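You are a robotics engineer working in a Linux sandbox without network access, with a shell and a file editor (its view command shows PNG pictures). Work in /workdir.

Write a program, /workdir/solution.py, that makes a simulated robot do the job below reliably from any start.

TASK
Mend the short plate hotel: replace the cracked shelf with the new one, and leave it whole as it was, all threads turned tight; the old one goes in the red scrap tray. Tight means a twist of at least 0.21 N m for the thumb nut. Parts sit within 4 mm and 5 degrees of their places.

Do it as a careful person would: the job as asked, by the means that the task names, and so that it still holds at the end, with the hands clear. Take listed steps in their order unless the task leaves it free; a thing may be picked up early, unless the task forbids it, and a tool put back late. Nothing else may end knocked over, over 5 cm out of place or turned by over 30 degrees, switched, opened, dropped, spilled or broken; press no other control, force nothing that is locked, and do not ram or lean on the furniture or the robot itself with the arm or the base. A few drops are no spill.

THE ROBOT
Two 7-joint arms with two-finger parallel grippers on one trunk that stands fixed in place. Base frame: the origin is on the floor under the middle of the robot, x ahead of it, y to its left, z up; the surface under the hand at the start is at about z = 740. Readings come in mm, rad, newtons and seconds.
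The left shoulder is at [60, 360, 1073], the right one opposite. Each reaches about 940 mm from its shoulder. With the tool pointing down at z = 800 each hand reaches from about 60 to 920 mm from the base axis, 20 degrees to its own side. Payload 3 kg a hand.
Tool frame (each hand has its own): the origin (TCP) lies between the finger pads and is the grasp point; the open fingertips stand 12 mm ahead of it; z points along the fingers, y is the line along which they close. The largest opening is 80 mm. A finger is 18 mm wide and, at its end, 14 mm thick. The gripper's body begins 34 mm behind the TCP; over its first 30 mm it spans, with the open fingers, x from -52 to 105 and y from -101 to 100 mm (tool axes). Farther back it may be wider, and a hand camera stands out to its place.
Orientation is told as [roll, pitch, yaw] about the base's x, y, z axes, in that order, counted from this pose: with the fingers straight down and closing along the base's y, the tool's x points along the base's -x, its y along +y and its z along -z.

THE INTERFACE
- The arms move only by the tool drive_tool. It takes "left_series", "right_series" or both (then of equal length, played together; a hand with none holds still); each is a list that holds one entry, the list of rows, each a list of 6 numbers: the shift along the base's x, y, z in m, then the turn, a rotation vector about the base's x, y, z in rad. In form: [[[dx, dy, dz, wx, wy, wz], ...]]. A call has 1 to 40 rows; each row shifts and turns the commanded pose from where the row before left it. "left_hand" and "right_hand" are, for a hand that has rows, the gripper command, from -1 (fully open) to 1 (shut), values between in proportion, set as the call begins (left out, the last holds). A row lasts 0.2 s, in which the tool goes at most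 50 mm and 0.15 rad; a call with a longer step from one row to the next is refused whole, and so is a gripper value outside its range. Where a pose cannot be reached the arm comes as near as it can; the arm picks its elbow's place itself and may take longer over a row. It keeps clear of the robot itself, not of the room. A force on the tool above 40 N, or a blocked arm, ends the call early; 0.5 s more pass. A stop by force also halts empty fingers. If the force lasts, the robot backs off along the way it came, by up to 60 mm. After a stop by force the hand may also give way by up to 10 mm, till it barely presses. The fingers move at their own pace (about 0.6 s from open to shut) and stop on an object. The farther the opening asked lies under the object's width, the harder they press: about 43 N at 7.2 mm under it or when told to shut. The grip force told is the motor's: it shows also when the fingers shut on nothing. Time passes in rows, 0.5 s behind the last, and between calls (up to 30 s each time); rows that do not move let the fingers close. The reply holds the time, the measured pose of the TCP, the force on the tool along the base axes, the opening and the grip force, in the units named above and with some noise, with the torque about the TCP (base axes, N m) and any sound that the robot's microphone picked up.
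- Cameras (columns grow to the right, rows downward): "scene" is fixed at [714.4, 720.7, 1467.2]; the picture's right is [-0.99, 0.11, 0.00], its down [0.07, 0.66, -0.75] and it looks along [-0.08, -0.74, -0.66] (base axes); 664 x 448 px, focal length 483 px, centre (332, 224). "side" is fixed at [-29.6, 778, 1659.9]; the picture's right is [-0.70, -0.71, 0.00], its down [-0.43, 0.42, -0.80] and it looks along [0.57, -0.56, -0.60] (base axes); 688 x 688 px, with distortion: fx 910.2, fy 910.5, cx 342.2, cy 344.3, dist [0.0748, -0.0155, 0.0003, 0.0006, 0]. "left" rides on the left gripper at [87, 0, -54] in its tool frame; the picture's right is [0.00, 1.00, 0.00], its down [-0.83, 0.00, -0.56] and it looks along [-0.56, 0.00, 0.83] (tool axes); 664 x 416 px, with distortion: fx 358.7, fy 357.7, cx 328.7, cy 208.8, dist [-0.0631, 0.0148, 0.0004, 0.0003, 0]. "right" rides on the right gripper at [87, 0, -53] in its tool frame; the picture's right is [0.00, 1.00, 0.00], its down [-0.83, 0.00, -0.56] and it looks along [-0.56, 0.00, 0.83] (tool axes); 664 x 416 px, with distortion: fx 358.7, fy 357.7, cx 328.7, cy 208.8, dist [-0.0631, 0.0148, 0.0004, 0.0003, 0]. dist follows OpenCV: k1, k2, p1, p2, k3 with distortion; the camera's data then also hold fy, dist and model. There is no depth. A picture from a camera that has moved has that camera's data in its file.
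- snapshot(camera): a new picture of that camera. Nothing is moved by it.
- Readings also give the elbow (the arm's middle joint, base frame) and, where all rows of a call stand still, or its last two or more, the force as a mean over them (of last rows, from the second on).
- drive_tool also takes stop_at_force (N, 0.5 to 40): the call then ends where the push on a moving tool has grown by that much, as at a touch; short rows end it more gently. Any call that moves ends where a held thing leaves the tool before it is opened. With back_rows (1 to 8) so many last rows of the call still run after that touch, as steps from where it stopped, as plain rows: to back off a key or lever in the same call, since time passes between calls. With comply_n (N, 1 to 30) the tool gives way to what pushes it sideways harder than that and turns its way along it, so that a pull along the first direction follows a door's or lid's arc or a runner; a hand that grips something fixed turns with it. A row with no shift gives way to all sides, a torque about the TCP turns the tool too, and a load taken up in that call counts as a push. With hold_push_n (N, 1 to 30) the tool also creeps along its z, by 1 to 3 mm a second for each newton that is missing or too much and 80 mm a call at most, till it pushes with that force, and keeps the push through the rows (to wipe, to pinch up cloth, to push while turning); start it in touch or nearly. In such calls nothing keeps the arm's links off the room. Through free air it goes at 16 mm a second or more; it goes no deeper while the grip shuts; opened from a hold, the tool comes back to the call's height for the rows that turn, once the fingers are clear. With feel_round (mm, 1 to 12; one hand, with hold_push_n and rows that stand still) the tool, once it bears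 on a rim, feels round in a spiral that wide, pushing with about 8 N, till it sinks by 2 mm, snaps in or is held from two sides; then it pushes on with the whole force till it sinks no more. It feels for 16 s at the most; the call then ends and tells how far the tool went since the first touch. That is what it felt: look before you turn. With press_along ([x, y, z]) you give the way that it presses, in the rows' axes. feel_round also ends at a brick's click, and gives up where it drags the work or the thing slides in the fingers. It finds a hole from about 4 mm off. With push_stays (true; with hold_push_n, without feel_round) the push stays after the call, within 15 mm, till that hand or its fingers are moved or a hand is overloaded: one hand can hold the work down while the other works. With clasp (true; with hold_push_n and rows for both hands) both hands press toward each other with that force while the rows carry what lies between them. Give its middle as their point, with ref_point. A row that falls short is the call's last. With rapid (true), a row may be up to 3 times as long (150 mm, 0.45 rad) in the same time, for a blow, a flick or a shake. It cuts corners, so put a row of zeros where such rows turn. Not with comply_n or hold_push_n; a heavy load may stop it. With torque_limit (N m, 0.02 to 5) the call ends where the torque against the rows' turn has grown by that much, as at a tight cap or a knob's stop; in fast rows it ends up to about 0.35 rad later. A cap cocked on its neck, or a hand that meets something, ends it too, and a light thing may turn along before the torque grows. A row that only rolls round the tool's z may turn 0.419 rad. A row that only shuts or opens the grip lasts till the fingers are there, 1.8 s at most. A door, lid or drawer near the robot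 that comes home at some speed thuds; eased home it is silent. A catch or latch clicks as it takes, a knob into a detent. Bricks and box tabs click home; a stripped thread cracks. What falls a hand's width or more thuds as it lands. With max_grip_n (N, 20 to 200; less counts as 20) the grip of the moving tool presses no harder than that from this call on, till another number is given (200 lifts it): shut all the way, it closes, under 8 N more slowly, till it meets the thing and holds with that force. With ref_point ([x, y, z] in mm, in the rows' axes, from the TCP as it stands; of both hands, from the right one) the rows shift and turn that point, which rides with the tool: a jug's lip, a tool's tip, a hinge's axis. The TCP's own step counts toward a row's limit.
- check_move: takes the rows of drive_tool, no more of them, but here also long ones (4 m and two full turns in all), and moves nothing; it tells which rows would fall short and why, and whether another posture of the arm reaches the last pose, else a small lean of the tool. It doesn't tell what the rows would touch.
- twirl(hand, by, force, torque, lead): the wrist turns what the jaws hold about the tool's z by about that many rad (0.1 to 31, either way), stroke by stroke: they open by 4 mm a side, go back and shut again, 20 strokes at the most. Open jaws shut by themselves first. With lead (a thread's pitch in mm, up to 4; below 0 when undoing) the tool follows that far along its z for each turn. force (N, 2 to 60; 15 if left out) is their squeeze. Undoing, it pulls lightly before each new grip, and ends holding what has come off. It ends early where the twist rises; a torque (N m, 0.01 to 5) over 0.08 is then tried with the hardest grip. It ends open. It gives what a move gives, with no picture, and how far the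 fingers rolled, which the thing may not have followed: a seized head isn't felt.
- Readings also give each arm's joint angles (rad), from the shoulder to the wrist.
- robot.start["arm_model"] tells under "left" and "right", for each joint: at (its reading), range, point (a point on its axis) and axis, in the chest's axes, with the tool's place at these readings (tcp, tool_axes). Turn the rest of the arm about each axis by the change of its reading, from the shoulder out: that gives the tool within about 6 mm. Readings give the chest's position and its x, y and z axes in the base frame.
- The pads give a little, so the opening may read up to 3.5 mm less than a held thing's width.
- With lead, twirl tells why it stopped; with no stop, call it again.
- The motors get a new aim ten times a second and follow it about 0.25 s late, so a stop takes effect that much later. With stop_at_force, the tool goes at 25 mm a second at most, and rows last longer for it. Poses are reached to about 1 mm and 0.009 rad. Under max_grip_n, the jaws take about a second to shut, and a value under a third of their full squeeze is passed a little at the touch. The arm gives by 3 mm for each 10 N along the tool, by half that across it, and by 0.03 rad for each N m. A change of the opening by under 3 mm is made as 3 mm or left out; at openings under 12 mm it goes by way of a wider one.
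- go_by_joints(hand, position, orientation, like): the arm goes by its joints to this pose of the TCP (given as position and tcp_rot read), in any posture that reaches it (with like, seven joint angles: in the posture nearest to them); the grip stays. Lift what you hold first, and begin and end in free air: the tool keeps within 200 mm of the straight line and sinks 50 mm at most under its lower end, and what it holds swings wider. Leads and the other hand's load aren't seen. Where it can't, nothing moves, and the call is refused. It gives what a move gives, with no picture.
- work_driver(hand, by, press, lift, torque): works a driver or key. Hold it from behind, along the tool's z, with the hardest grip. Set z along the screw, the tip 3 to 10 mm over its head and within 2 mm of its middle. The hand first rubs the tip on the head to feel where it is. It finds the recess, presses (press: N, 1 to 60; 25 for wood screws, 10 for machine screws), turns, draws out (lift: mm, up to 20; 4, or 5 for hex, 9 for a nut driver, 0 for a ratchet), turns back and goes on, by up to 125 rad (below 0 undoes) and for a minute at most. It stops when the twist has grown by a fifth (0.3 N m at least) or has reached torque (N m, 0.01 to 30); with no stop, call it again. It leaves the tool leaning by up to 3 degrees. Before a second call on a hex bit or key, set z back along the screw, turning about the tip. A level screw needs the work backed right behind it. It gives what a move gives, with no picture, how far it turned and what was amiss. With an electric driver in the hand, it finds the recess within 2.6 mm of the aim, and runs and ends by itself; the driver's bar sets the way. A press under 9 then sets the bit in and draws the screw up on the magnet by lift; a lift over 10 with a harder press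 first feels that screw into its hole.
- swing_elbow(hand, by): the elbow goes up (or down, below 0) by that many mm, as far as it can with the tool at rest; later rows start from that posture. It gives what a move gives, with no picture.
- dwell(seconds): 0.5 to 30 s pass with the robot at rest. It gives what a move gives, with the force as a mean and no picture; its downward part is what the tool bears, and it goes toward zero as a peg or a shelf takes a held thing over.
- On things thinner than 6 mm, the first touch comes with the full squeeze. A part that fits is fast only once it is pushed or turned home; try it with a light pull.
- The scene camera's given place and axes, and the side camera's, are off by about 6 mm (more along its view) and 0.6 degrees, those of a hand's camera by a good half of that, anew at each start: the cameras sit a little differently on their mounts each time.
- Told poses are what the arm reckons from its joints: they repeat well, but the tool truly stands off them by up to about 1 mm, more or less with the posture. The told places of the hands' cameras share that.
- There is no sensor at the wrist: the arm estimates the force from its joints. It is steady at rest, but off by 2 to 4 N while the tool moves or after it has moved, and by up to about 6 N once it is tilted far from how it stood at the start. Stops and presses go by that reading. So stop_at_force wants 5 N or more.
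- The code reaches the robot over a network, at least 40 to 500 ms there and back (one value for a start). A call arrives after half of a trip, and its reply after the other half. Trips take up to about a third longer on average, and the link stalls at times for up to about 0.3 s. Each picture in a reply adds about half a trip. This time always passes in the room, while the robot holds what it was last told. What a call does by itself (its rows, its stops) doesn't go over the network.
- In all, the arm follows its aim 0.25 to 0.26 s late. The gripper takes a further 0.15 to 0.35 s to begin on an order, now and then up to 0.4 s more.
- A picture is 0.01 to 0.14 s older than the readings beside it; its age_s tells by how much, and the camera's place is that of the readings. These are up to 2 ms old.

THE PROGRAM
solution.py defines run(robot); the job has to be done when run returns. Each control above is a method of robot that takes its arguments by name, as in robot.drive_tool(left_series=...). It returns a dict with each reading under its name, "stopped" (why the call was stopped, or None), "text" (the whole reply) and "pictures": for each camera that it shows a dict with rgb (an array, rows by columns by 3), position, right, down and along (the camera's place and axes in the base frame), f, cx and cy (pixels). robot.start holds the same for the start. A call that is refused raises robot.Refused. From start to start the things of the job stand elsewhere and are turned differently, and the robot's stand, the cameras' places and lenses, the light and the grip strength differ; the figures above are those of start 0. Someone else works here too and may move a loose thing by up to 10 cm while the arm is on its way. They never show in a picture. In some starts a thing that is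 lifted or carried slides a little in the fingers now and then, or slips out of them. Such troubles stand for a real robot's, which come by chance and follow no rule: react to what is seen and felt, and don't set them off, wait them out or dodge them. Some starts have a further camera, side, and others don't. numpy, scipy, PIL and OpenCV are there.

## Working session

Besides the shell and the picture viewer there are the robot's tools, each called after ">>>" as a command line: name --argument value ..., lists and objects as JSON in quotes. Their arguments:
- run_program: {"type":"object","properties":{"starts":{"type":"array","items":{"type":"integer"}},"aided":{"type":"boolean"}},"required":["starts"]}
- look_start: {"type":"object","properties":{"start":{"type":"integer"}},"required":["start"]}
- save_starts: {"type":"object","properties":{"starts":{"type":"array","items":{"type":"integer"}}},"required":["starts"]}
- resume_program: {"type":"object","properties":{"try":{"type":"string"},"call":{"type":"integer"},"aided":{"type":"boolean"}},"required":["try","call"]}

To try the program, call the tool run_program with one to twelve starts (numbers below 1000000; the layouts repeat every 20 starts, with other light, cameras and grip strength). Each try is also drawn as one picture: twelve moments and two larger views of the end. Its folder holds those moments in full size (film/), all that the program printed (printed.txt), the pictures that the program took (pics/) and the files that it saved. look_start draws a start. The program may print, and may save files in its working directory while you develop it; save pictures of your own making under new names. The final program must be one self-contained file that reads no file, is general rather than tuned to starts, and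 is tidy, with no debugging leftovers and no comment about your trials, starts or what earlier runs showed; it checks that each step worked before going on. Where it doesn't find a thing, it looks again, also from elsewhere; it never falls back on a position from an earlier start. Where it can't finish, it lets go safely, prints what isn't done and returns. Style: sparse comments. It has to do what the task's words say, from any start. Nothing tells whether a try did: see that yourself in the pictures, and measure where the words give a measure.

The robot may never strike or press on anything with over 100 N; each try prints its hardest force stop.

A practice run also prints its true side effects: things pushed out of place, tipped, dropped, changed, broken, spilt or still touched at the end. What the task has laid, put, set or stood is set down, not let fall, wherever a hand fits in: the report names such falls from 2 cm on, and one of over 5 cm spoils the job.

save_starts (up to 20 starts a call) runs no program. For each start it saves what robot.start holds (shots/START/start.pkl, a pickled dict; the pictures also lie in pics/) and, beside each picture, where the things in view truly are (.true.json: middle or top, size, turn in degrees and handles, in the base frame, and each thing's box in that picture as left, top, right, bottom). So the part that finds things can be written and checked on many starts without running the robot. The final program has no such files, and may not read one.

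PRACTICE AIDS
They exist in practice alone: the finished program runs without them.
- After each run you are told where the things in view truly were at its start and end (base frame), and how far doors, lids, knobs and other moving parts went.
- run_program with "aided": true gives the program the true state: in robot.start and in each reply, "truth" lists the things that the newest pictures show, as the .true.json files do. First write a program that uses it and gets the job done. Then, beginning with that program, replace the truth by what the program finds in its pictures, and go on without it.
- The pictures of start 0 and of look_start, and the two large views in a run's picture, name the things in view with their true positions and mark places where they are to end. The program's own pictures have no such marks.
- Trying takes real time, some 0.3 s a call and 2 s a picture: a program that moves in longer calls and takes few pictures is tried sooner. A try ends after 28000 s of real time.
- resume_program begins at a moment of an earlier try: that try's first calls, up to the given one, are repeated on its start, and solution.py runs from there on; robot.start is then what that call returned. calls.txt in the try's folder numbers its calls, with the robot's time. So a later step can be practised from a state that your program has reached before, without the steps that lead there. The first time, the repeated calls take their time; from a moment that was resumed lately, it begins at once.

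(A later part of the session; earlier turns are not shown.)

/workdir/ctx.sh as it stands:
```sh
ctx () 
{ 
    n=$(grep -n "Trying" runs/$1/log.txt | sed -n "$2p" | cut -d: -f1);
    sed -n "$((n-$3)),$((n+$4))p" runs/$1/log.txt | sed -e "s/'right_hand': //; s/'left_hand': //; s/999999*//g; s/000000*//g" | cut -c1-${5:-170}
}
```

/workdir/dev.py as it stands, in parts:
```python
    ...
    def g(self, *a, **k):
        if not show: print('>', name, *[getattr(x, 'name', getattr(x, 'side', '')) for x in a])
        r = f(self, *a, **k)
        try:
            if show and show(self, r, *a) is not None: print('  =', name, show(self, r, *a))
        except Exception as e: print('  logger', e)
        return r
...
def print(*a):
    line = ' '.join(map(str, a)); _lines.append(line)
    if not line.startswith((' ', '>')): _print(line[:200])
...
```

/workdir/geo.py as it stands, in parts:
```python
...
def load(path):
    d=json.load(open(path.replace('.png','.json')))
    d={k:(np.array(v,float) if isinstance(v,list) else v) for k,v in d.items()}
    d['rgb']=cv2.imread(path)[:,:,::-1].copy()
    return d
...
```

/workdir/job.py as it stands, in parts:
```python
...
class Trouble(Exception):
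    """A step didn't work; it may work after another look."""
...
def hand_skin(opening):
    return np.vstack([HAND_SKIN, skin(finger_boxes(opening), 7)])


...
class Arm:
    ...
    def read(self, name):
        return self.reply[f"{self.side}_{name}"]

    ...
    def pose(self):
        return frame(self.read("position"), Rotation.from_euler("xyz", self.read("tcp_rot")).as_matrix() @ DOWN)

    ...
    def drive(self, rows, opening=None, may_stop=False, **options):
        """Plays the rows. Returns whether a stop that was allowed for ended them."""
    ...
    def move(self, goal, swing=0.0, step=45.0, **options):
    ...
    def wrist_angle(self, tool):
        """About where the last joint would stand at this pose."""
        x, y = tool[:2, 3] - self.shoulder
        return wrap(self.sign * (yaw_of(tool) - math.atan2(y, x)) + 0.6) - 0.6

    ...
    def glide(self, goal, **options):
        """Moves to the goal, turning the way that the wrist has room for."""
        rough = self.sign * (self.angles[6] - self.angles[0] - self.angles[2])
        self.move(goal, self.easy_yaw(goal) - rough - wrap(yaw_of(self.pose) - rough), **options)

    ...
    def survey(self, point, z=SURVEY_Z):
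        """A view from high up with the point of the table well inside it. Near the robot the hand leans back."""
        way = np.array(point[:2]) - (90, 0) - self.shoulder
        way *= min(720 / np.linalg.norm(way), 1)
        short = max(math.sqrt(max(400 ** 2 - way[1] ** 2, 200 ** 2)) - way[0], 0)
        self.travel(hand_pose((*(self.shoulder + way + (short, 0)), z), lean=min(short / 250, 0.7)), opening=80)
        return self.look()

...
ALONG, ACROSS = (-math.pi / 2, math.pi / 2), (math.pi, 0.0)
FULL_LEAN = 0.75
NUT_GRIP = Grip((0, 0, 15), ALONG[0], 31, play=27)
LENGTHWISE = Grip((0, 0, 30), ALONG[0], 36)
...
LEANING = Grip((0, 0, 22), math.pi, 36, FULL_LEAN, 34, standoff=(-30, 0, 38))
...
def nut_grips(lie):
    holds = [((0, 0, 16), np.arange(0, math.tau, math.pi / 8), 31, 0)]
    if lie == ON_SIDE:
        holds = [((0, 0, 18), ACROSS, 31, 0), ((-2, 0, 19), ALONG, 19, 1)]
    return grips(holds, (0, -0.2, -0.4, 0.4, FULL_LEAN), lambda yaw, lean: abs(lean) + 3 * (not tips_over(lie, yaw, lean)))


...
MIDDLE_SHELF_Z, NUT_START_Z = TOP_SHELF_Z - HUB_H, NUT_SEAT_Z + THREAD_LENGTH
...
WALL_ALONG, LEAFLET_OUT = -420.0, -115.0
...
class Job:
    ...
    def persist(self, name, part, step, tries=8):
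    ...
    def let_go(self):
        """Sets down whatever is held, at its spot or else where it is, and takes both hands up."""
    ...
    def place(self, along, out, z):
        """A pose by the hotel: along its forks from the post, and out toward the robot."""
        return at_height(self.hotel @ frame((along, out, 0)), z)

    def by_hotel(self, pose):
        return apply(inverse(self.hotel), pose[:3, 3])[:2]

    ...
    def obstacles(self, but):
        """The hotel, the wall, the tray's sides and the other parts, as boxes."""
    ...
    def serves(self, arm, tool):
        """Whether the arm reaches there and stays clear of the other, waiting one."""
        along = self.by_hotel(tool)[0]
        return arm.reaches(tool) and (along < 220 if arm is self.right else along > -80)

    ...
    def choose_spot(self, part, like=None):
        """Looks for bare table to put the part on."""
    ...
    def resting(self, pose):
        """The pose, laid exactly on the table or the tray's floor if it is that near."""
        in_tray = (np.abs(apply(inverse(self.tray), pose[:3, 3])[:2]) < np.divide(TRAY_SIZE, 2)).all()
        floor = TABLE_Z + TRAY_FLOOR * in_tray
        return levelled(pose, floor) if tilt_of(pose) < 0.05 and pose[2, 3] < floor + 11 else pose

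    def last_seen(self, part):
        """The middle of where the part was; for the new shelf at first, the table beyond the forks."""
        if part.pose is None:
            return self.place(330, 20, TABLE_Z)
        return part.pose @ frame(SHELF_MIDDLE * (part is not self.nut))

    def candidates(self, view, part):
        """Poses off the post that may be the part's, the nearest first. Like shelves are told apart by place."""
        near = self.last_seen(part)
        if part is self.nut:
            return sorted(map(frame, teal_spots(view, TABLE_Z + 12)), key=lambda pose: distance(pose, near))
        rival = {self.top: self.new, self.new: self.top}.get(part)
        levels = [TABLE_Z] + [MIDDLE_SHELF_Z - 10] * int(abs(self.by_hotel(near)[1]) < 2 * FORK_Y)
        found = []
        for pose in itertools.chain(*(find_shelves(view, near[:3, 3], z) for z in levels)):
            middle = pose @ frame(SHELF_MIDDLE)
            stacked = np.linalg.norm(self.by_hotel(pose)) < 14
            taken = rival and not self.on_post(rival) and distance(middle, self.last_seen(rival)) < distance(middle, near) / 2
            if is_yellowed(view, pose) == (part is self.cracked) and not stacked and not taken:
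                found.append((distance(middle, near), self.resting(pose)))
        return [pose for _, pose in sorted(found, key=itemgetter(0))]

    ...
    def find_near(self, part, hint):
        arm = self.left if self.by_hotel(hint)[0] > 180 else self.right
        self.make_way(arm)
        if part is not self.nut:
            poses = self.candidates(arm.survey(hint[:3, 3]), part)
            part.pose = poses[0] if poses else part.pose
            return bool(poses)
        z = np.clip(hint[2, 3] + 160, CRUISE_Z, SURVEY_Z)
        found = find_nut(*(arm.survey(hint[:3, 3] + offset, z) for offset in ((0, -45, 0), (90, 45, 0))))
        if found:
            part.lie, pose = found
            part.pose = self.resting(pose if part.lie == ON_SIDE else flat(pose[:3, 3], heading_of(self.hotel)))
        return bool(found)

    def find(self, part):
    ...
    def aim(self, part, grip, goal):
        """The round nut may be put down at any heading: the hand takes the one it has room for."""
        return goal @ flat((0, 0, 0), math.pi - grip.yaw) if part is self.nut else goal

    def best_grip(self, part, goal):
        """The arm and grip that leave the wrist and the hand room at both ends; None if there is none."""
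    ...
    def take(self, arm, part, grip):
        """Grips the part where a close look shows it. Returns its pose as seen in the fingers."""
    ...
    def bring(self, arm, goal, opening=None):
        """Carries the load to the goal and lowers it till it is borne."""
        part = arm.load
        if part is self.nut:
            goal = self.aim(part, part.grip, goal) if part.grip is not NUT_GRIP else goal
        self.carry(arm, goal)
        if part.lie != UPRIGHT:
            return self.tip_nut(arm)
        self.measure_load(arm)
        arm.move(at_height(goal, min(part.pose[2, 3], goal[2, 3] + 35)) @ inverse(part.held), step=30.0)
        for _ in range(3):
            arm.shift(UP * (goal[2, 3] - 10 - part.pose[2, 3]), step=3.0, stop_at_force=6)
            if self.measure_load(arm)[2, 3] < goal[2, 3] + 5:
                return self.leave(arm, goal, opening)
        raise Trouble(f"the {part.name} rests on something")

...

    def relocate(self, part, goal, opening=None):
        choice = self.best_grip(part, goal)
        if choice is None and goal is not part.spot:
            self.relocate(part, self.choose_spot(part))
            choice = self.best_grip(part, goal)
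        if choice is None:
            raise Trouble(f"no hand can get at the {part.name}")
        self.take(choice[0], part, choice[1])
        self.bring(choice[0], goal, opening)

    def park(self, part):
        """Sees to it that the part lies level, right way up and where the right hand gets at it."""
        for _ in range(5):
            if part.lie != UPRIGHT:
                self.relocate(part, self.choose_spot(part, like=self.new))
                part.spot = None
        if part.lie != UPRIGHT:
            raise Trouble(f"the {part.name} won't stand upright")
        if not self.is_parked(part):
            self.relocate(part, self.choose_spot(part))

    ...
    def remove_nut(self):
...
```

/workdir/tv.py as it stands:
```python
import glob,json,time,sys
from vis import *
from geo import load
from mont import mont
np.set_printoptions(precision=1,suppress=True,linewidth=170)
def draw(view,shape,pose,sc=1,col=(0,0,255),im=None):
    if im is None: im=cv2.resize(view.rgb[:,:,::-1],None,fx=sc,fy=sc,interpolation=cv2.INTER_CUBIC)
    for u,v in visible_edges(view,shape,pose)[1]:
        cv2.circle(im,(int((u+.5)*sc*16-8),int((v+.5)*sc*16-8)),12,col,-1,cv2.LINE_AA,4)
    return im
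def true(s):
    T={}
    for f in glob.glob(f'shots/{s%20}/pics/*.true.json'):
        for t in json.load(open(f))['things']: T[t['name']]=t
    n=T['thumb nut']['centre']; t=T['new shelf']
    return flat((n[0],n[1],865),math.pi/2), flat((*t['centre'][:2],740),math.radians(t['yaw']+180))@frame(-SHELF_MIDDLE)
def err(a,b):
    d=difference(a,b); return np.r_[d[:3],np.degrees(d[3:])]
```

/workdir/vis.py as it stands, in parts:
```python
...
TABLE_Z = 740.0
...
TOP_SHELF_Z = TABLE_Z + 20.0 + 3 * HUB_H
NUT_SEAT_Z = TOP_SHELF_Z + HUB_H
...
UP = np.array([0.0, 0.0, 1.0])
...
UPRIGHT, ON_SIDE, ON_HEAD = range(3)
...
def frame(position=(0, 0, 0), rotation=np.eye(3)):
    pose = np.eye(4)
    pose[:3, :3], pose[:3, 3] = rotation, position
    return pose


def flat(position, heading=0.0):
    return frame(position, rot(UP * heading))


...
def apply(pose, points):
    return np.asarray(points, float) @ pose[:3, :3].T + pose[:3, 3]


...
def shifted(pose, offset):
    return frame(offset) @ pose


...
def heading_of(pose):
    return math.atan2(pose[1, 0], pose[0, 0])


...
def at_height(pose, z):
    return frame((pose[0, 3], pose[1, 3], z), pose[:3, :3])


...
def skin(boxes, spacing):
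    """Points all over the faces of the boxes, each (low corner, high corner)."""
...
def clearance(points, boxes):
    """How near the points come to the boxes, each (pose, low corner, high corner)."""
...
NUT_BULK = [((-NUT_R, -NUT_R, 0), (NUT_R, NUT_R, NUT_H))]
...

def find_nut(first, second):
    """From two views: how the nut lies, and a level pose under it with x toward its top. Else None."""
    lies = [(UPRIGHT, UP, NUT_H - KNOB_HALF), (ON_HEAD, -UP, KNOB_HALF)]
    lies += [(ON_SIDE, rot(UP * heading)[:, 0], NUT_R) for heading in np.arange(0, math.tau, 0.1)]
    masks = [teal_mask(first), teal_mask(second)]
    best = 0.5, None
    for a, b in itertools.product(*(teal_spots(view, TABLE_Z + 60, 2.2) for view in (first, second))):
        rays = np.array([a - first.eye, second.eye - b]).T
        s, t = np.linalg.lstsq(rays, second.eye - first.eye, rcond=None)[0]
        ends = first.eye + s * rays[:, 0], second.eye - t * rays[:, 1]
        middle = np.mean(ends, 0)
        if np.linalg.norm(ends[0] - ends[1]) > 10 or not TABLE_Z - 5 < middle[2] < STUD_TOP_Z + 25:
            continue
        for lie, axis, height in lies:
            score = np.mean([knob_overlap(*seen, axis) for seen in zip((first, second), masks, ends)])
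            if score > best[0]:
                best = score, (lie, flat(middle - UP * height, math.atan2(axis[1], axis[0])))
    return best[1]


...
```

```bash
cd /workdir; sed -n 318,352p job.py; . ./ctx.sh; ctx 027_start24 1 30 40 200
```

```text
            ("screw the thumb nut on tight", self.nut, self.refit_nut),
            ("see that the cracked shelf is still in the tray", self.cracked, self.check_scrap),
        ]
        for index, (name, part, step) in enumerate(steps):
            if not self.persist(name, part, step):
                print("Not done:", "; ".join(name for name, _, _ in steps[index:]))
                break
        else:
            print("The hotel is mended and the cracked shelf is in the scrap tray.")
        self.let_go()

    def persist(self, name, part, step, tries=8):
        for attempt in range(tries):
            try:
                if attempt:
                    self.let_go()
                if attempt and part:
                    self.find(part)
                step()
                return True
            except (Trouble, self.robot.Refused) as trouble:
                print(f"Trying to {name}: {trouble}.")
        return False

    def let_go(self):
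        """Sets down whatever is held, at its spot or else where it is, and takes both hands up."""
        def park(arm):
            if arm.load:
                arm.shift(UP * 8, stop_at_force=20)
                arm.grip(0)
                self.bring(arm, arm.load.spot)

        def open_up(arm):
            if arm.load:
                arm.move(at_height(arm.pose, TABLE_Z + 14), stop_at_force=6)
    r 5 drive [ 544.8 -103.1 1069.5] y0.00 F[1.7, 1.2, -1.0] M-0.28 w79.9 q0.2,0.3,0.49 e-321 _hand=-1.0 
      T green well insert [540.0, 492.0, 753.0] -90.0 0
      T yellow well insert [540.0, 565.0, 753.0] -90.0 0
      T blue well insert [615.0, 492.0, 753.0] -90.0 0
      T yellow well insert [615.0, 565.0, 753.0] -90.0 0
      T deep lid [725.0, 495.0, 764.0] -88.0 0
    r 7 drive [ 575.8 -103.7  965.2] y-0.00 F[1.5, -0.5, -2.4] M-0.14 w79.9 q0.2,0.3,0.51 e-309  
    r 11 drive [ 575.9 -103.9  965.6] y1.48 F[0.7, 0.8, -1.0] M-0.23 w79.9 q0.1,0.4,-0.94 e-318  
    r 19 drive [ 575.8 -136.7  948.8] y-1.56 F[1.3, 0.2, -1.7] M0.14 w79.9 q-0.0,0.3,1.04 e-339  
    r 21 drive [ 576.  -137.4  974.1] y-1.56 F[1.9, 0.7, -2.4] M-0.08 w79.9 q-0.0,0.3,1.09 e-340  
    r 25 drive [ 504.3 -303.9 1069.7] y0.00 F[2.1, 1.6, -0.3] M-0.31 w79.9 q-0.1,0.2,0.06 e-341 _hand=-1.0 
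  = find_tray [ 595.9 -309.8  744. ] h90.2 t0.0
> remove_nut
    r 28 drive [ 414.2 -174.8 1070. ] y0.00 F[0.9, 1.4, -2.6] M-0.09 w79.9 q0.0,0.4,0.30 e-331 _hand=-1.0 
  = choose_spot thumb nut [-295.  112.] hotel [ 574.7 -104.1  865. ] h90.2 t0.0 mount [-0.5 -2.  -0.9]
    r 30 drive [ 575.2 -103.6  974.3] y-0.00 F[1.0, 0.1, -0.7] M-0.25 w58.1 q0.1,0.4,0.52 e-317 _hand=-0.45 
    r 32 drive [ 574.2 -104.7  958.9] y0.01 F[1.1, 0.3, -1.4] M-0.18 w58.1 q0.1,0.4,0.53 e-316 _hand=-0.45 
    r 35 drive [ 575.1 -103.9  914.3] y-0.00 F[1.2, 1.3, -0.6] M-0.07 w58.1 q0.1,0.4,0.58 e-316 force=10 
    r 104 twirl [ 575.1 -105.1  917. ] y-1.91 F[1.2, 1.1, -0.7] M0.04 w48.6 q-0.5,0.9,-3.56 e-382 by=-31 lead=-1.25 force=25 ['fingers rolled: -16.93']
    r 167 twirl [ 575.3 -104.3  920.4] y-1.90 F[2.3, 0.0, -0.9] M-0.13 w48.6 q-0.4,0.9,-3.60 e-369 by=-31 lead=-1.25 force=25 ['fingers rolled: -12.566']
    r 214 twirl [ 574.9 -104.4  926.9] y-1.89 F[0.3, 0.7, -0.2] M-0.23 w31.3 q-0.4,0.9,-3.64 e-363 by=-31 lead=-1.25 force=25 ['fingers rolled: -9.425', 'stopped: it has come off its thread and is sti
    r 215 drive [ 574.8 -104.4  927.9] y-1.89 F[0.5, 0.7, -0.5] M-0.22 w31.3 q-0.4,0.9,-3.64 e-363 _hand=1.0 
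    r 217 drive [ 574.8 -104.4  927.8] y-1.89 F[0.5, 0.7, -0.5] M-0.21 w31.3 q-0.4,0.9,-3.64 e-363 _hand=1.0 
    r 218 drive [ 574.6 -105.   943.5] y-1.89 F[0.6, 0.6, -1.4] M-0.05 w31.3 q-0.4,0.9,-3.64 e-367 force=12 
    r 226 drive [ 575.  -104.5  943.2] y0.01 F[1.1, 1.2, -1.3] M0.11 w31.3 q0.2,0.3,0.51 e-309  
> carry right 
  = route -0,-0,186,91 -70,112,186,91 -70,112,20,91 -70,112,20,90 -295,112,20,90 -295,112,20,90 -295,112,20,90
    r 228 drive [ 462.7 -174.3  943. ] y0.00 F[1.4, 0.7, -0.7] M0.03 w31.3 q0.1,0.3,0.40 e-330  
    r 231 drive [ 463.2 -175.2  777.9] y0.01 F[0.2, 0.9, -1.0] M0.06 w31.3 q0.2,0.2,0.59 e-307  
    r 233 drive [ 463.2 -265.7  777.2] y0.02 F[0.9, 1.4, -0.8] M-0.18 w21.3 q0.0,0.1,0.41 e-342  ['stopped in row 5 : the held thing left the tool; the commanded pose is']
Trying to take the thumb nut off: the thumb nut slipped out of the fingers.
> let_go
    r 235 drive [ 463.1 -265.5  777.2] y0.01 F[0.7, 1.3, -0.8] M-0.16 w46.2 q0.0,0.1,0.41 e-342 _hand=-0.15 
    r 236 drive [ 463.1 -265.5  777.2] y0.01 F[0.8, 1.2, -0.7] M-0.14 w46.2 q0.0,0.1,0.41 e-342 _hand=-0.15 
    r 238 drive [ 463.  -265.6  975. ] y0.01 F[2.1, 1.3, -1.6] M-0.28 w46.2 q-0.0,0.3,0.14 e-337  
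> find thumb nut
    r 239 drive [ 456.9 -310.8  974.6] y0.00 F[1.6, 0.8, -1.5] M-0.09 w79.9 q-0.1,0.2,0.07 e-348 _hand=-1.0 
      T shelf [575.0, -21.0, 881.0] -90.0 1
      T thumb nut [463.0, -225.0, 749.0] 80.0 0
      T cracked shelf [575.0, -21.0, 846.0] -90.0 1
    r 242 drive [ 463.1 -220.1  974.3] y-0.00 F[1.6, 0.4, -1.5] M-0.15 w79.9 q0.0,0.3,0.26 e-334 _hand=-1.0 
  = find_near True lie 0 [ 462.7 -224.7  740. ] h90.2 t0.0
> remove_nut
> park thumb nut
    r 244 drive [ 415.  -175.  1069.8] y0.01 F[1.0, 0.2, -1.2] M-0.16 w79.9 q0.1,0.3,0.30 e-333 _hand=-1.0 
  = choose_spot thumb nut [-295.  112.] hotel [ 574.7 -104.1  865. ] h90.2 t0.0 mount [-0.5 -2.  -0.9]
> relocate thumb nut 
Trying to take the thumb nut off: no hand can get at the thumb nut.
> let_go
> find thumb nut
    r 248 drive [ 449.8 -270.   974.6] y-0.01 F[0.8, 0.8, -2.2] M-0.06 w79.9 q-0.0,0.2,0.14 e-342 _hand=-1.0 
    r 251 drive [ 462.4 -179.2  974.7] y0.00 F[0.4, 1.3, -1.3] M-0.14 w79.9 q0.1,0.4,0.35 e-330 _hand=-1.0 
  = find_near True lie 0 [ 463.  -224.8  740. ] h90.2 t0.0
> remove_nut
> park thumb nut
    r 253 drive [ 414.5 -176.  1069.7] y0.00 F[2.5, 0.7, -1.6] M-0.09 w79.9 q0.1,0.3,0.30 e-334 _hand=-1.0 
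  = choose_spot thumb nut [-295.  112.] hotel [ 574.7 -104.1  865. ] h90.2 t0.0 mount [-0.5 -2.  -0.9]
> relocate thumb nut 
Trying to take the thumb nut off: no hand can get at the thumb nut.
> let_go
> find thumb nut
    r 257 drive [ 449.9 -269.2  975. ] y-0.00 F[1.5, 1.0, -2.2] M-0.11 w79.9 q-0.0,0.2,0.14 e-343 _hand=-1.0 
    r 260 drive [ 463.3 -179.4  974. ] y-0.01 F[1.3, 1.2, -1.5] M-0.11 w79.9 q0.1,0.3,0.36 e-331 _hand=-1.0 
  = find_near True lie 0 [ 462.9 -224.5  740. ] h90.2 t0.0
> remove_nut
> park thumb nut
    r 262 drive [ 414.7 -174.7 1069.8] y0.00 F[1.3, 0.4, -0.9] M0.02 w79.9 q0.1,0.3,0.30 e-335 _hand=-1.0 
  = choose_spot thumb nut [-295.  112.] hotel [ 574.7 -104.1  865. ] h90.2 t0.0 mount [-0.5 -2.  -0.9]
> relocate thumb nut 
Trying to take the thumb nut off: no hand can get at the thumb nut.
> let_go
```

```bash
cd /workdir; cat t6.py; cat > t10.py <<'E'
import pickle, sys, math, numpy as np
exec(open('vis.py').read() + open('job.py').read())
class R:
    start = pickle.load(open('shots/4/start.pkl','rb'))
    class Refused(Exception): pass
J = Job(R())
J.hotel = flat((574.7,-104.1,865), math.radians(90.2)); J.tray = flat((595.9,-309.8,744), math.radians(90.2))
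for part, z in ((J.nut, NUT_SEAT_Z), (J.top, TOP_SHELF_Z), (J.cracked, MIDDLE_SHELF_Z)): part.pose = at_height(J.hotel, z)
J.nut.pose = flat((463,-224.7,740), math.radians(90.2))
goal = J.place(-295,112,740)
part = J.nut; boxes = J.obstacles(part)
for grip in sorted(nut_grips(part.lie), key=lambda g: g.cost)[:34]:
    ends = [part.pose @ grip.tool, J.aim(part, grip, goal) @ grip.tool]
    pts = [np.vstack([apply(shifted(tool, UP * rise), hand_skin(opening)) for rise in (0,30,70,120)]) for tool, opening in zip(ends, (grip.opening, grip.width + 10))]
    print(round(grip.yaw,2), grip.lean, grip.opening, [round(clearance(p, boxes),1) for p in pts], [round(p[:,2].min()-740,1) for p in pts], [round(J.right.wrist_angle(e),2) for e in ends], [J.serves(J.right,e) for e in ends])
E
python3 t10.py
```

```text
import solution as S, numpy as np, math, time
from tv import true
class R: 
    start={'pictures':{}}
def job(s):
    j=S.Job(R()); j.hotel,new=true(s); j.tray=j.place(-205,-20,744); return j,new
def show(j,r): return ' '.join(f'{j.by_hotel(x)[0]:.0f},{j.by_hotel(x)[1]:.0f},{x[2,3]-740:.0f},{math.degrees(S.heading_of(x)):.0f}' for i,x in enumerate(r) if i==0 or np.abs(x-r[i-1]).max()>1e-3)
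def rt(j,arm,part,g,a,b):
    arm.load=part; part.grip=g; part.held=S.inverse(g.tool); t=time.time(); r=j.route(arm,a,b); return show(j,r)+f' [{time.time()-t:.1f}s]'
if __name__=='__main__':
  for s in (0,3):
    j,new=job(s); H=j.hotel
    j.top.pose=H; j.cracked.pose=S.at_height(H,830)
    N,T,B=j.place(-290,125,740),j.place(-280,245,740),j.place(-3,180,740)
    print('nut',rt(j,j.right,j.nut,S.NUT_GRIP,S.at_height(H,926.5),N)); j.nut.pose=N
    print('top',rt(j,j.right,j.top,S.LENGTHWISE,H,T)); j.top.pose=T
    print('cr',rt(j,j.right,j.cracked,S.LEANING,j.cracked.pose,B)); j.cracked.pose=B
    G=j.tray@S.frame((8,0,0)-S.SHELF_MIDDLE); a,g=j.best_grip(j.cracked,G)
    print('cr',g.yaw,g.lean,g.opening,rt(j,a,j.cracked,g,B,G)); j.cracked.pose=G
    print('new',rt(j,j.right,j.new,S.LEANING,B,S.at_height(H,830))); j.new.pose=S.at_height(H,830)
    print('top',rt(j,j.right,j.top,S.LENGTHWISE,T,H)); j.top.pose=H
    print('nut',rt(j,j.right,j.nut,S.NUT_GRIP,N,S.at_height(H,907)))
  for s in range(20):
    j,new=job(s); j.new.pose=new; j.top.pose=j.place(-280,245,740); B=j.place(-3,180,740); t=time.time()
    a,g=j.best_grip(j.new,B)
    print(s,a.side,g.tool[:3,3],f'{g.yaw:.1f}',g.lean,g.opening,f'[{time.time()-t:.1f}s]',rt(j,a,j.new,g,new,B))
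0.0 0 53 [2.2, 2.2] [np.float64(4.0), np.float64(4.0)] [-1.25, 1.47] [np.True_, np.True_]
0.39 0 53 [2.0, 2.2] [np.float64(4.0), np.float64(4.0)] [-1.64, 1.47] [np.True_, np.True_]
0.79 0 53 [5.3, 2.2] [np.float64(4.0), np.float64(4.0)] [-2.04, 1.47] [np.True_, np.True_]
1.18 0 53 [20.0, 2.2] [np.float64(4.0), np.float64(4.0)] [-2.43, 1.47] [np.True_, np.True_]
1.57 0 53 [20.0, 2.2] [np.float64(4.0), np.float64(4.0)] [-2.82, 1.47] [np.True_, np.True_]
1.96 0 53 [20.0, 2.2] [np.float64(4.0), np.float64(4.0)] [-3.21, 1.47] [np.True_, np.True_]
2.36 0 53 [5.3, 2.2] [np.float64(4.0), np.float64(4.0)] [-3.61, 1.47] [np.True_, np.True_]
2.75 0 53 [2.0, 2.2] [np.float64(4.0), np.float64(4.0)] [2.28, 1.47] [np.True_, np.True_]
3.14 0 53 [2.2, 2.2] [np.float64(4.0), np.float64(4.0)] [1.89, 1.47] [np.True_, np.True_]
3.53 0 53 [2.0, 2.2] [np.float64(4.0), np.float64(4.0)] [1.5, 1.47] [np.True_, np.True_]
3.93 0 53 [5.3, 2.2] [np.float64(4.0), np.float64(4.0)] [1.11, 1.47] [np.True_, np.True_]
4.32 0 53 [20.0, 2.2] [np.float64(4.0), np.float64(4.0)] [0.71, 1.47] [np.True_, np.True_]
4.71 0 53 [20.8, 2.2] [np.float64(4.0), np.float64(4.0)] [0.32, 1.47] [np.True_, np.True_]
5.11 0 53 [20.0, 2.2] [np.float64(4.0), np.float64(4.0)] [-0.07, 1.47] [np.True_, np.True_]
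5.5 0 53 [5.3, 2.2] [np.float64(4.0), np.float64(4.0)] [-0.46, 1.47] [np.True_, np.True_]
5.89 0 53 [2.0, 2.2] [np.float64(4.0), np.float64(4.0)] [-0.86, 1.47] [np.True_, np.True_]
0.0 -0.2 53 [0.9, 1.0] [np.float64(2.2), np.float64(2.2)] [-1.25, 1.47] [np.True_, np.True_]
0.39 -0.2 53 [0.0, 1.0] [np.float64(2.2), np.float64(2.2)] [-1.64, 1.47] [np.True_, np.True_]
0.79 -0.2 53 [0.0, 1.0] [np.float64(2.2), np.float64(2.2)] [-2.04, 1.47] [np.True_, np.True_]
1.18 -0.2 53 [4.6, 1.0] [np.float64(2.2), np.float64(2.2)] [-2.43, 1.47] [np.True_, np.True_]
1.57 -0.2 53 [5.4, 1.0] [np.float64(2.2), np.float64(2.2)] [-2.82, 1.47] [np.True_, np.True_]
1.96 -0.2 53 [0.0, 1.0] [np.float64(2.2), np.float64(2.2)] [-3.21, 1.47] [np.True_, np.True_]
2.36 -0.2 53 [2.8, 1.0] [np.float64(2.2), np.float64(2.2)] [-3.61, 1.47] [np.True_, np.True_]
2.75 -0.2 53 [0.1, 1.0] [np.float64(2.2), np.float64(2.2)] [2.28, 1.47] [np.True_, np.True_]
3.14 -0.2 53 [0.9, 1.0] [np.float64(2.2), np.float64(2.2)] [1.89, 1.47] [np.True_, np.True_]
3.53 -0.2 53 [2.0, 1.0] [np.float64(2.2), np.float64(2.2)] [1.5, 1.47] [np.True_, np.True_]
3.93 -0.2 53 [8.4, 1.0] [np.float64(2.2), np.float64(2.2)] [1.11, 1.47] [np.True_, np.True_]
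4.32 -0.2 53 [28.2, 1.0] [np.float64(2.2), np.float64(2.2)] [0.71, 1.47] [np.True_, np.True_]
4.71 -0.2 53 [32.5, 1.0] [np.float64(2.2), np.float64(2.2)] [0.32, 1.47] [np.True_, np.True_]
5.11 -0.2 53 [24.6, 1.0] [np.float64(2.2), np.float64(2.2)] [-0.07, 1.47] [np.True_, np.True_]
5.5 -0.2 53 [8.4, 1.0] [np.float64(2.2), np.float64(2.2)] [-0.46, 1.47] [np.True_, np.True_]
5.89 -0.2 53 [2.0, 1.0] [np.float64(2.2), np.float64(2.2)] [-0.86, 1.47] [np.True_, np.True_]
0.0 -0.4 53 [0.9, 1.0] [np.float64(0.9), np.float64(0.9)] [-1.25, 1.47] [np.True_, np.True_]
0.0 0.4 53 [0.9, 0.0] [np.float64(0.9), np.float64(0.9)] [-1.25, 1.47] [np.True_, np.True_]
```

```bash
cd /workdir; for d in runs/0[12]*_start*; do if [ -f $d/log.txt ]; then n=$(grep -c "left the tool" $d/log.txt); m=$(grep -c "not where it was" $d/log.txt); echo -n "${d#runs/}:$n/$m "; fi; done; echo; grep -h -B1 "slipped out" runs/0[12]*/log.txt | grep -v "^--" | paste - - | sed -e 's/F\[.*Trying to//' | cut -c1-170 | sort -k2 -n | uniq | head -60
```

```text
014_start0:0/0 015_start1:0/0 015_start10:0/0 015_start16:0/0 015_start17:0/0 015_start3:0/0 015_start6:0/0 015_start8:0/0 015_start9:0/0 016_start1:1/0 016_start10:1/0 016_start16:0/0 016_start17:0/0 016_start3:0/0 016_start6:0/1 016_start8:0/0 016_start9:0/0 017_start22:0/1 017_start23:0/1 017_start24:0/0 017_start25:0/1 017_start27:1/0 017_start29:1/0 017_start31:0/1 017_start32:0/0 017_start33:2/1 017_start34:0/1 017_start36:0/0 017_start39:0/1 020_start1:0/0 020_start24:0/0 020_start33:0/0 020_start34:0/0 021_start1:1/0 021_start24:2/1 023_start1:0/0 023_start12:0/0 023_start15:1/0 023_start24:0/0 023_start33:0/0 023_start34:0/0 023_start8:0/0 023_start9:0/0 024_start16:0/0 024_start24:2/0 024_start29:0/1 024_start4:3/0 024_start8:0/0 024_start9:0/0 026_start16:0/0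 027_start16:1/0 027_start2:0/0 027_start24:1/0 027_start4:1/1 027_start7:0/1 027_start9:0/0 
    r 233 drive [ 463.2 -265.7  777.2] y0.02  take the thumb nut off: the thumb nut slipped out of the fingers.
    r 233 drive [ 629.1 -204.   944.5] y0.01  put the thumb nut aside: the thumb nut slipped out of the fingers.
    r 238 drive [ 454.5 -317.7  777.2] y0.00  take the thumb nut off: the thumb nut slipped out of the fingers.
    r 263 drive [ 493.7 -323.   955.6] y0.00  put the top shelf aside: the top shelf slipped out of the fingers.
    r 269 drive [ 536.6 -394.6  888.8] y0.00  put the top shelf aside: the top shelf slipped out of the fingers.
    r 274 drive [ 455.5 -338.8  825.5] y0.01  put the top shelf aside: the top shelf slipped out of the fingers.
    r 275 drive [ 450.1 -361.7  776.3] y-0.43  take the thumb nut off: the thumb nut slipped out of the fingers.
    r 313 drive [ 525.3 -104.1  827.7] y-1.57  put the cracked shelf in the scrap tray: the cracked shelf slipped out of the fingers.
    r 348 drive [ 394.2 -186.9  832.8] y-0.01  put the cracked shelf in the scrap tray: the cracked shelf slipped out of the fingers.
    r 358 drive [ 455.5 -307.8  825.2] y0.01  put the cracked shelf in the scrap tray: the cracked shelf slipped out of the fingers.
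    r 359 drive [371.2 -48.1 824.5] y0.00  put the cracked shelf in the scrap tray: the cracked shelf slipped out of the fingers.
    l 380 drive [711.  225.6 831.9] y-1.16  fit the new shelf: the new shelf slipped out of the fingers.
    r 424 drive [434.7  88.8 791. ] y0.52  fit the new shelf: the new shelf slipped out of the fingers.
    l 444 drive [398.3 146.5 825.3] y-0.11  fit the new shelf: the new shelf slipped out of the fingers.
    l 474 drive [400.1   5.4 825.4] y0.01  fit the new shelf: the new shelf slipped out of the fingers.
    r 477 drive [ 394.2 -156.   873.1] y-1.57  fit the new shelf: the new shelf slipped out of the fingers.
    l 479 drive [401.6  47.4 824.8] y-0.21  fit the new shelf: the new shelf slipped out of the fingers.
    r 503 drive [601.4 -88.4 819.7] y1.55  put the cracked shelf in the scrap tray: the cracked shelf slipped out of the fingers.
```

```bash
cd /workdir; cp job.py old/job_v2a.py; cp vis.py old/vis_v2a.py; python3 - <<'E'
s=open('job.py').read()
def rep(a,b):
    global s
    assert s.count(a)==1,(s.count(a),a)
    s=s.replace(a,b)
rep('''        return goal @ flat((0, 0, 0), math.pi - grip.yaw) if part is self.nut else goal
''','''        yaw = NUT_GRIP.yaw if part.lie == UPRIGHT else LEANING.yaw
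        return goal @ flat((0, 0, 0), yaw - grip.yaw) if part is self.nut else goal
''')
rep('''        if part is self.nut:
            goal = self.aim(part, part.grip, goal) if part.grip is not NUT_GRIP else goal
''','''        goal = self.aim(part, part.grip, goal)
''')
rep('''    def relocate(self, part, goal, opening=None):
        choice = self.best_grip(part, goal)
        if choice is None and goal is not part.spot:
            self.relocate(part, self.choose_spot(part))
            choice = self.best_grip(part, goal)
        if choice is None:
            raise Trouble(f"no hand can get at the {part.name}")
        self.take(choice[0], part, choice[1])
        self.bring(choice[0], goal, opening)
''','''    def transfer(self, part, goal, opening=None):
        choice = self.best_grip(part, goal)
        if choice is None:
            raise Trouble(f"no hand can get at the {part.name}")
        self.take(choice[0], part, choice[1])
        self.bring(choice[0], goal, opening)

    def fetch(self, part):
        """Takes the part to the open ground before the hotel, where both hands have room."""
        spot = part.spot
        self.transfer(part, self.choose_spot(part, like=self.new))
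        part.spot = spot

    def relocate(self, part, goal, opening=None):
        if self.best_grip(part, goal) is None:
            self.fetch(part)
        self.transfer(part, goal, opening)
''')
rep('''                self.relocate(part, self.choose_spot(part, like=self.new))
                part.spot = None
''','''                self.fetch(part)
''')
rep("holds = [((0, 0, 16), np.arange","holds = [((0, 0, 17), np.arange")
open('job.py','w').write(s)
E
cat > t10.py <<'E'
import pickle, sys, math, numpy as np
exec(open('vis.py').read() + open('job.py').read())
class R:
    start = pickle.load(open('shots/4/start.pkl','rb'))
    class Refused(Exception): pass
J = Job(R())
px,py=map(float,sys.argv[1:3])
J.hotel = flat((px,py,865), math.pi/2); J.tray = J.place(-205,-20,744)
for part, z in ((J.nut, NUT_SEAT_Z), (J.top, TOP_SHELF_Z), (J.cracked, MIDDLE_SHELF_Z)): part.pose = at_height(J.hotel, z)
goal = J.place(-10,180,740)
rng=np.random.default_rng(0)
for lie in map(int,sys.argv[3]):
    J.nut.lie=lie
    print('lie',lie)
    for out in range(-160,330,30):
        row=''
        for along in range(-400,330,30):
            J.nut.pose = J.resting(J.place(along,out,740) @ flat((0,0,0), rng.uniform(0,6.28)*(lie==1)))
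            if clearance(apply(J.nut.pose, skin(NUT_BULK,10))+UP*2, J.obstacles(J.nut))<0.5: row+='#'; continue
            c=J.best_grip(J.nut,goal)
            row+= 'X' if c is None else ('.' if c[0] is J.right else 'l')
        print(f'{out:5d}',row,flush=True)
E
time (python3 t10.py 625 -155 0 > /tmp/a.txt & python3 t10.py 625 -155 1 > /tmp/b.txt; wait); paste /tmp/a.txt /tmp/b.txt
```

```text
lie 0	lie 1
 -160 X..................llllll	 -160 #XXXXXXXXXXXXXXXXXXllllll
 -130 X.X..................llll	 -130 #XXXXXXXXXXXXXXXXXlllllll
 -100 XX##########........lllll	 -100 XX##########XXXXXXXXlllll
  -70 X.X#X....X#.XXXXXXXXXllll	  -70 #XX#XXXXX###X#X##X#XXllll
  -40 X.X#......#X#########llll	  -40 XX##XXXXXX###########Xlll
  -10 X.X#......#X#########llll	  -10 XX##XXXXXX###########Xlll
   20 XXX#X....X#X#########llll	   20 XX##XXXXXX###########llll
   50 XXX#......#X#########llll	   50 #X##X#X##############llll
   80 XXX...........XXXXXXXllll	   80 #XXXXXXXXXXXlXXXXXXXXllll
  110 X....................llll	  110 #XXXXXXXXXXllllllllllllll
  140 X....................llll	  140 #XXXXXXXXXXllllllllllllll
  170 X....................llll	  170 XXXXXXXXXXXllllllllllllll
  200 X....................llll	  200 #XXXXXXXXXXllllllllllllll
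  230 X....................llll	  230 #XXXXXXXXXXllllllllllllll
  260 X....................llll	  260 #XXXXXXXXXXllllllllllllll
  290 X....................llll	  290 XXXXXXXXXXXllllllllllllll
  320 XXX........l.........llll	  320 #XXXXXXXXXXllllllllllllll
real	4m14.896s
user	5m44.913s
sys	0m0.084s
```

```bash
cd /workdir; cat dev0.py exp3.py; head -60 runs/027_start24/calls.txt | cut -c1-150; python3 -c "
import pickle; s=pickle.load(open('shots/4/start.pkl','rb')); print(s['arm_model']['right']['range'], s['arm_model']['left']['range'])"
```

```text
def logged(f):
    def run(robot):
        try: f(_Robot(robot))
        except Exception:
            import traceback; _lines.append(traceback.format_exc()[-400:])
        finally:
            import json; json.dump(_J, open('joints.json', 'w')); open('log.txt', 'w').write('\n'.join(_lines) + '\n')
    return run

@logged
def run(robot):
    np.set_printoptions(precision=2, suppress=True, linewidth=200)
    arm = Arm(robot, "right"); arm.wall_y = -525
    arm.rise()
    arm.travel(hand_pose((330,-385,790)))
    arm.travel(hand_pose((280,-105,790),-1.57))
    arm.travel(hand_pose((260,-20,790),0.5))
    arm.move(hand_pose((300,-400,790),0))
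    arm.travel(hand_pose((575,-380,850),1.57))
    arm.rise()
1 0.2 s snapshot
2 2.9 s drive_tool
3 5.0 s drive_tool
4 5.3 s snapshot
5 7.4 s drive_tool
6 7.8 s snapshot
7 11.4 s drive_tool
8 11.8 s snapshot
9 18.9 s drive_tool
10 19.2 s snapshot
11 20.8 s drive_tool
12 25.2 s drive_tool
13 25.7 s snapshot
14 27.7 s drive_tool
15 28.0 s snapshot
16 30.5 s drive_tool
17 31.8 s drive_tool
18 34.6 s drive_tool
19 103.6 s twirl
20 167.2 s twirl
21 214.3 s twirl
22 215.4 s drive_tool
23 216.6 s drive_tool
24 218.2 s drive_tool
25 225.7 s drive_tool
26 228.4 s drive_tool
27 231.2 s drive_tool
28 232.9 s drive_tool
29 234.6 s drive_tool
30 235.8 s drive_tool
31 237.8 s drive_tool
32 239.4 s drive_tool
33 239.7 s snapshot
34 241.7 s drive_tool
35 242.0 s snapshot
36 244.0 s drive_tool
37 244.4 s snapshot
38 248.5 s drive_tool
39 248.9 s snapshot
40 250.7 s drive_tool
41 251.0 s snapshot
42 253.0 s drive_tool
43 253.3 s snapshot
44 257.4 s drive_tool
45 257.7 s snapshot
46 259.5 s drive_tool
47 259.8 s snapshot
48 261.8 s drive_tool
49 262.1 s snapshot
50 266.2 s drive_tool
51 266.5 s snapshot
52 268.3 s drive_tool
53 268.6 s snapshot
54 270.6 s drive_tool
55 270.9 s snapshot
56 275.0 s drive_tool
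57 275.3 s snapshot
58 277.1 s drive_tool
59 277.5 s snapshot
60 279.4 s drive_tool
[[-2.86234, 2.86234], [-1.72788, 1.72788], [-2.86234, 2.86234], [0.10472, 3.03687], [-2.86234, 2.86234], [-0.57596, 3.12414], [-3.64774, 2.07694]] [[-2.86234, 2.86234], [-1.72788, 1.72788], [-2.86234, 2.86234], [0.10472, 3.03687], [-2.86234, 2.86234], [-0.57596, 3.12414], [-3.64774, 2.07694]]
```

```bash
cd /workdir; python3 - <<'E'
s=open('job.py').read()
def rep(a,b):
    global s
    assert s.count(a)==1,(s.count(a),a)
    s=s.replace(a,b)
rep("NUT_GRIP.yaw if part.lie == UPRIGHT else LEANING.yaw","NUT_GRIP.yaw if part.lie == UPRIGHT else TIPPING_YAW")
rep("FULL_LEAN = 0.75\n","FULL_LEAN, TIPPING_YAW = 0.75, math.pi + 0.6\n")
rep('''    holds = [((0, 0, 17), np.arange(0, math.tau, math.pi / 8), 31, 0)]
''','''    holds = [((0, 0, z), np.arange(0, math.tau, math.pi / 8), 31, extra) for z, extra in ((17, 0), (23, 4))]
''')
rep('''        found = find_nut(*(arm.survey(hint[:3, 3] + offset, z) for offset in ((0, -45, 0), (90, 45, 0))))
        if found:
            part.lie, pose = found
            part.pose = self.resting(pose if part.lie == ON_SIDE else flat(pose[:3, 3], heading_of(self.hotel)))
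        return bool(found)
''','''        for lie, pose in find_nuts(*(arm.survey(hint[:3, 3] + offset, z) for offset in ((0, -45, 0), (90, 45, 0)))):
            if self.may_hold_nut(pose):
                part.lie = lie
                part.pose = self.resting(pose if lie == ON_SIDE else flat(pose[:3, 3], heading_of(self.hotel)))
                return True
        return False
''')
rep('''    def last_seen(self, part):''','''    def may_hold_nut(self, pose):
        """The leaflet shows nuts too, and there are teal things at the far end of the table."""
        along, out = self.by_hotel(pose)
        return along < 470 and (out > LEAFLET_OUT or abs(pose[2, 3] - TABLE_Z) < 6)

    def last_seen(self, part):''')
open('job.py','w').write(s)
s=open('vis.py').read()
rep('''def find_nut(first, second):
    """From two views: how the nut lies, and a level pose under it with x toward its top. Else None."""''','''def find_nuts(first, second):
    """From two views, the likeliest first: how the nut lies, and a level pose under it with x toward its top."""''')
rep('''    best = 0.5, None
    for a, b in itertools''','''    found = []
    for a, b in itertools''')
rep('''            if score > best[0]:
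                best = score, (lie, flat(middle - UP * height, math.atan2(axis[1], axis[0])))
    return best[1]
''','''            found.append((score, lie, flat(middle - UP * height, math.atan2(axis[1], axis[0]))))
    return [(lie, pose) for score, lie, pose in sorted(found, key=itemgetter(0), reverse=True) if score > 0.5]
''')
open('vis.py','w').write(s)
E
cat > exp4.py <<'E'

SEED = 1
@logged
def run(robot):
    J = Job(robot); arm = J.right; nut = J.nut
    J.hotel = flat((574.7,-104.1,865), math.radians(90.2)); J.tray = flat((595.9,-309.8,744), math.radians(90.2))
    arm.mount = frame((-0.5,-2,-0.9)); arm.wall_y = J.hotel[1,3] + WALL_ALONG
    exec(open('/workdir/mount24.txt').read()) if False else None
    for part, z in ((J.nut, NUT_SEAT_Z), (J.top, TOP_SHELF_Z), (J.cracked, MIDDLE_SHELF_Z)): part.pose = at_height(J.hotel, z)
    rng = np.random.default_rng(SEED)
    nut.spot = J.place(-295, 112, 740)
    for n in range(8):
        t = rng.uniform(0.15, 2)
        where = J.place(-70*min(t,1), 112*min(t,1), 740 + 186 - max(t-1,0)*150)
        arm.load = None
        arm.move(at_height(arm.pose, 945)); arm.glide(at_height(where, 926) @ NUT_GRIP.tool)
        arm.move(where @ NUT_GRIP.tool)
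        print('DROP', n, J.by_hotel(where), where[2,3]-740)
        nut.pose = where; nut.lie = UPRIGHT
        arm.drive([[0,0,-0.002,0,0,0]]*2, opening=46)
        first = [True]
        def step():
            if first[0]: first[0] = False; raise Trouble('dropped')
            print('FOUND', nut.lie, J.by_hotel(nut.pose), round(nut.pose[2,3]-740))
            J.remove_nut()
        if not J.persist('recover', nut, step, 6): print('FAILED'); break
        nut.pose = flat(nut.pose[:3, 3], heading_of(J.hotel))
        J.take(arm, nut, NUT_GRIP)
E
grep -n "mount" runs/027_start24/log.txt | head -2; cat vis.py job.py dev.py dev0.py exp4.py > solution.py; python3 -c "import solution"
```

```text
26:  = choose_spot thumb nut [-295.  112.] hotel [ 574.7 -104.1  865. ] h90.2 t0.0 mount [-0.5 -2.  -0.9]
57:  = choose_spot thumb nut [-295.  112.] hotel [ 574.7 -104.1  865. ] h90.2 t0.0 mount [-0.5 -2.  -0.9]
```

```bash
cd /workdir; cat > exp4.py <<'E'

@logged
def run(robot):
    J = Job(robot); arm = J.right; nut = J.nut
    rng = np.random.default_rng(int(abs(robot.start['left_position'][0]) * 10) + 0)
    J.persist('hotel', None, J.find_hotel)
    if not J.persist('nut', nut, J.remove_nut): return
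    for n in range(6):
        t = rng.uniform(0.15, 2)
        where = J.place(-70*min(t,1), 112*min(t,1), 740 + 186 - max(t-1,0)*150)
        try:
            nut.pose = flat(nut.pose[:3, 3], heading_of(J.hotel))
            J.take(arm, nut, NUT_GRIP)
            arm.move(at_height(arm.pose, 945)); arm.glide(at_height(where, 926) @ NUT_GRIP.tool)
            arm.move(where @ NUT_GRIP.tool)
            print('DROP', n, J.by_hotel(where), round(where[2,3]-740))
            arm.load = None
            arm.drive([[0,0,-0.002,0,0,0]]*2, opening=46)
        except Trouble as e: print('natural', e)
        first = [True]
        def step():
            if first[0]: first[0] = False; raise Trouble('dropped')
            print('FOUND', nut.lie, J.by_hotel(nut.pose), round(nut.pose[2,3]-740))
            J.remove_nut()
        if not J.persist('recover', nut, step, 5): print('FAILED'); break
    J.let_go()
E
cat vis.py job.py dev.py dev0.py exp4.py > solution.py; python3 -c "import solution"
```

```text
(no output)
```

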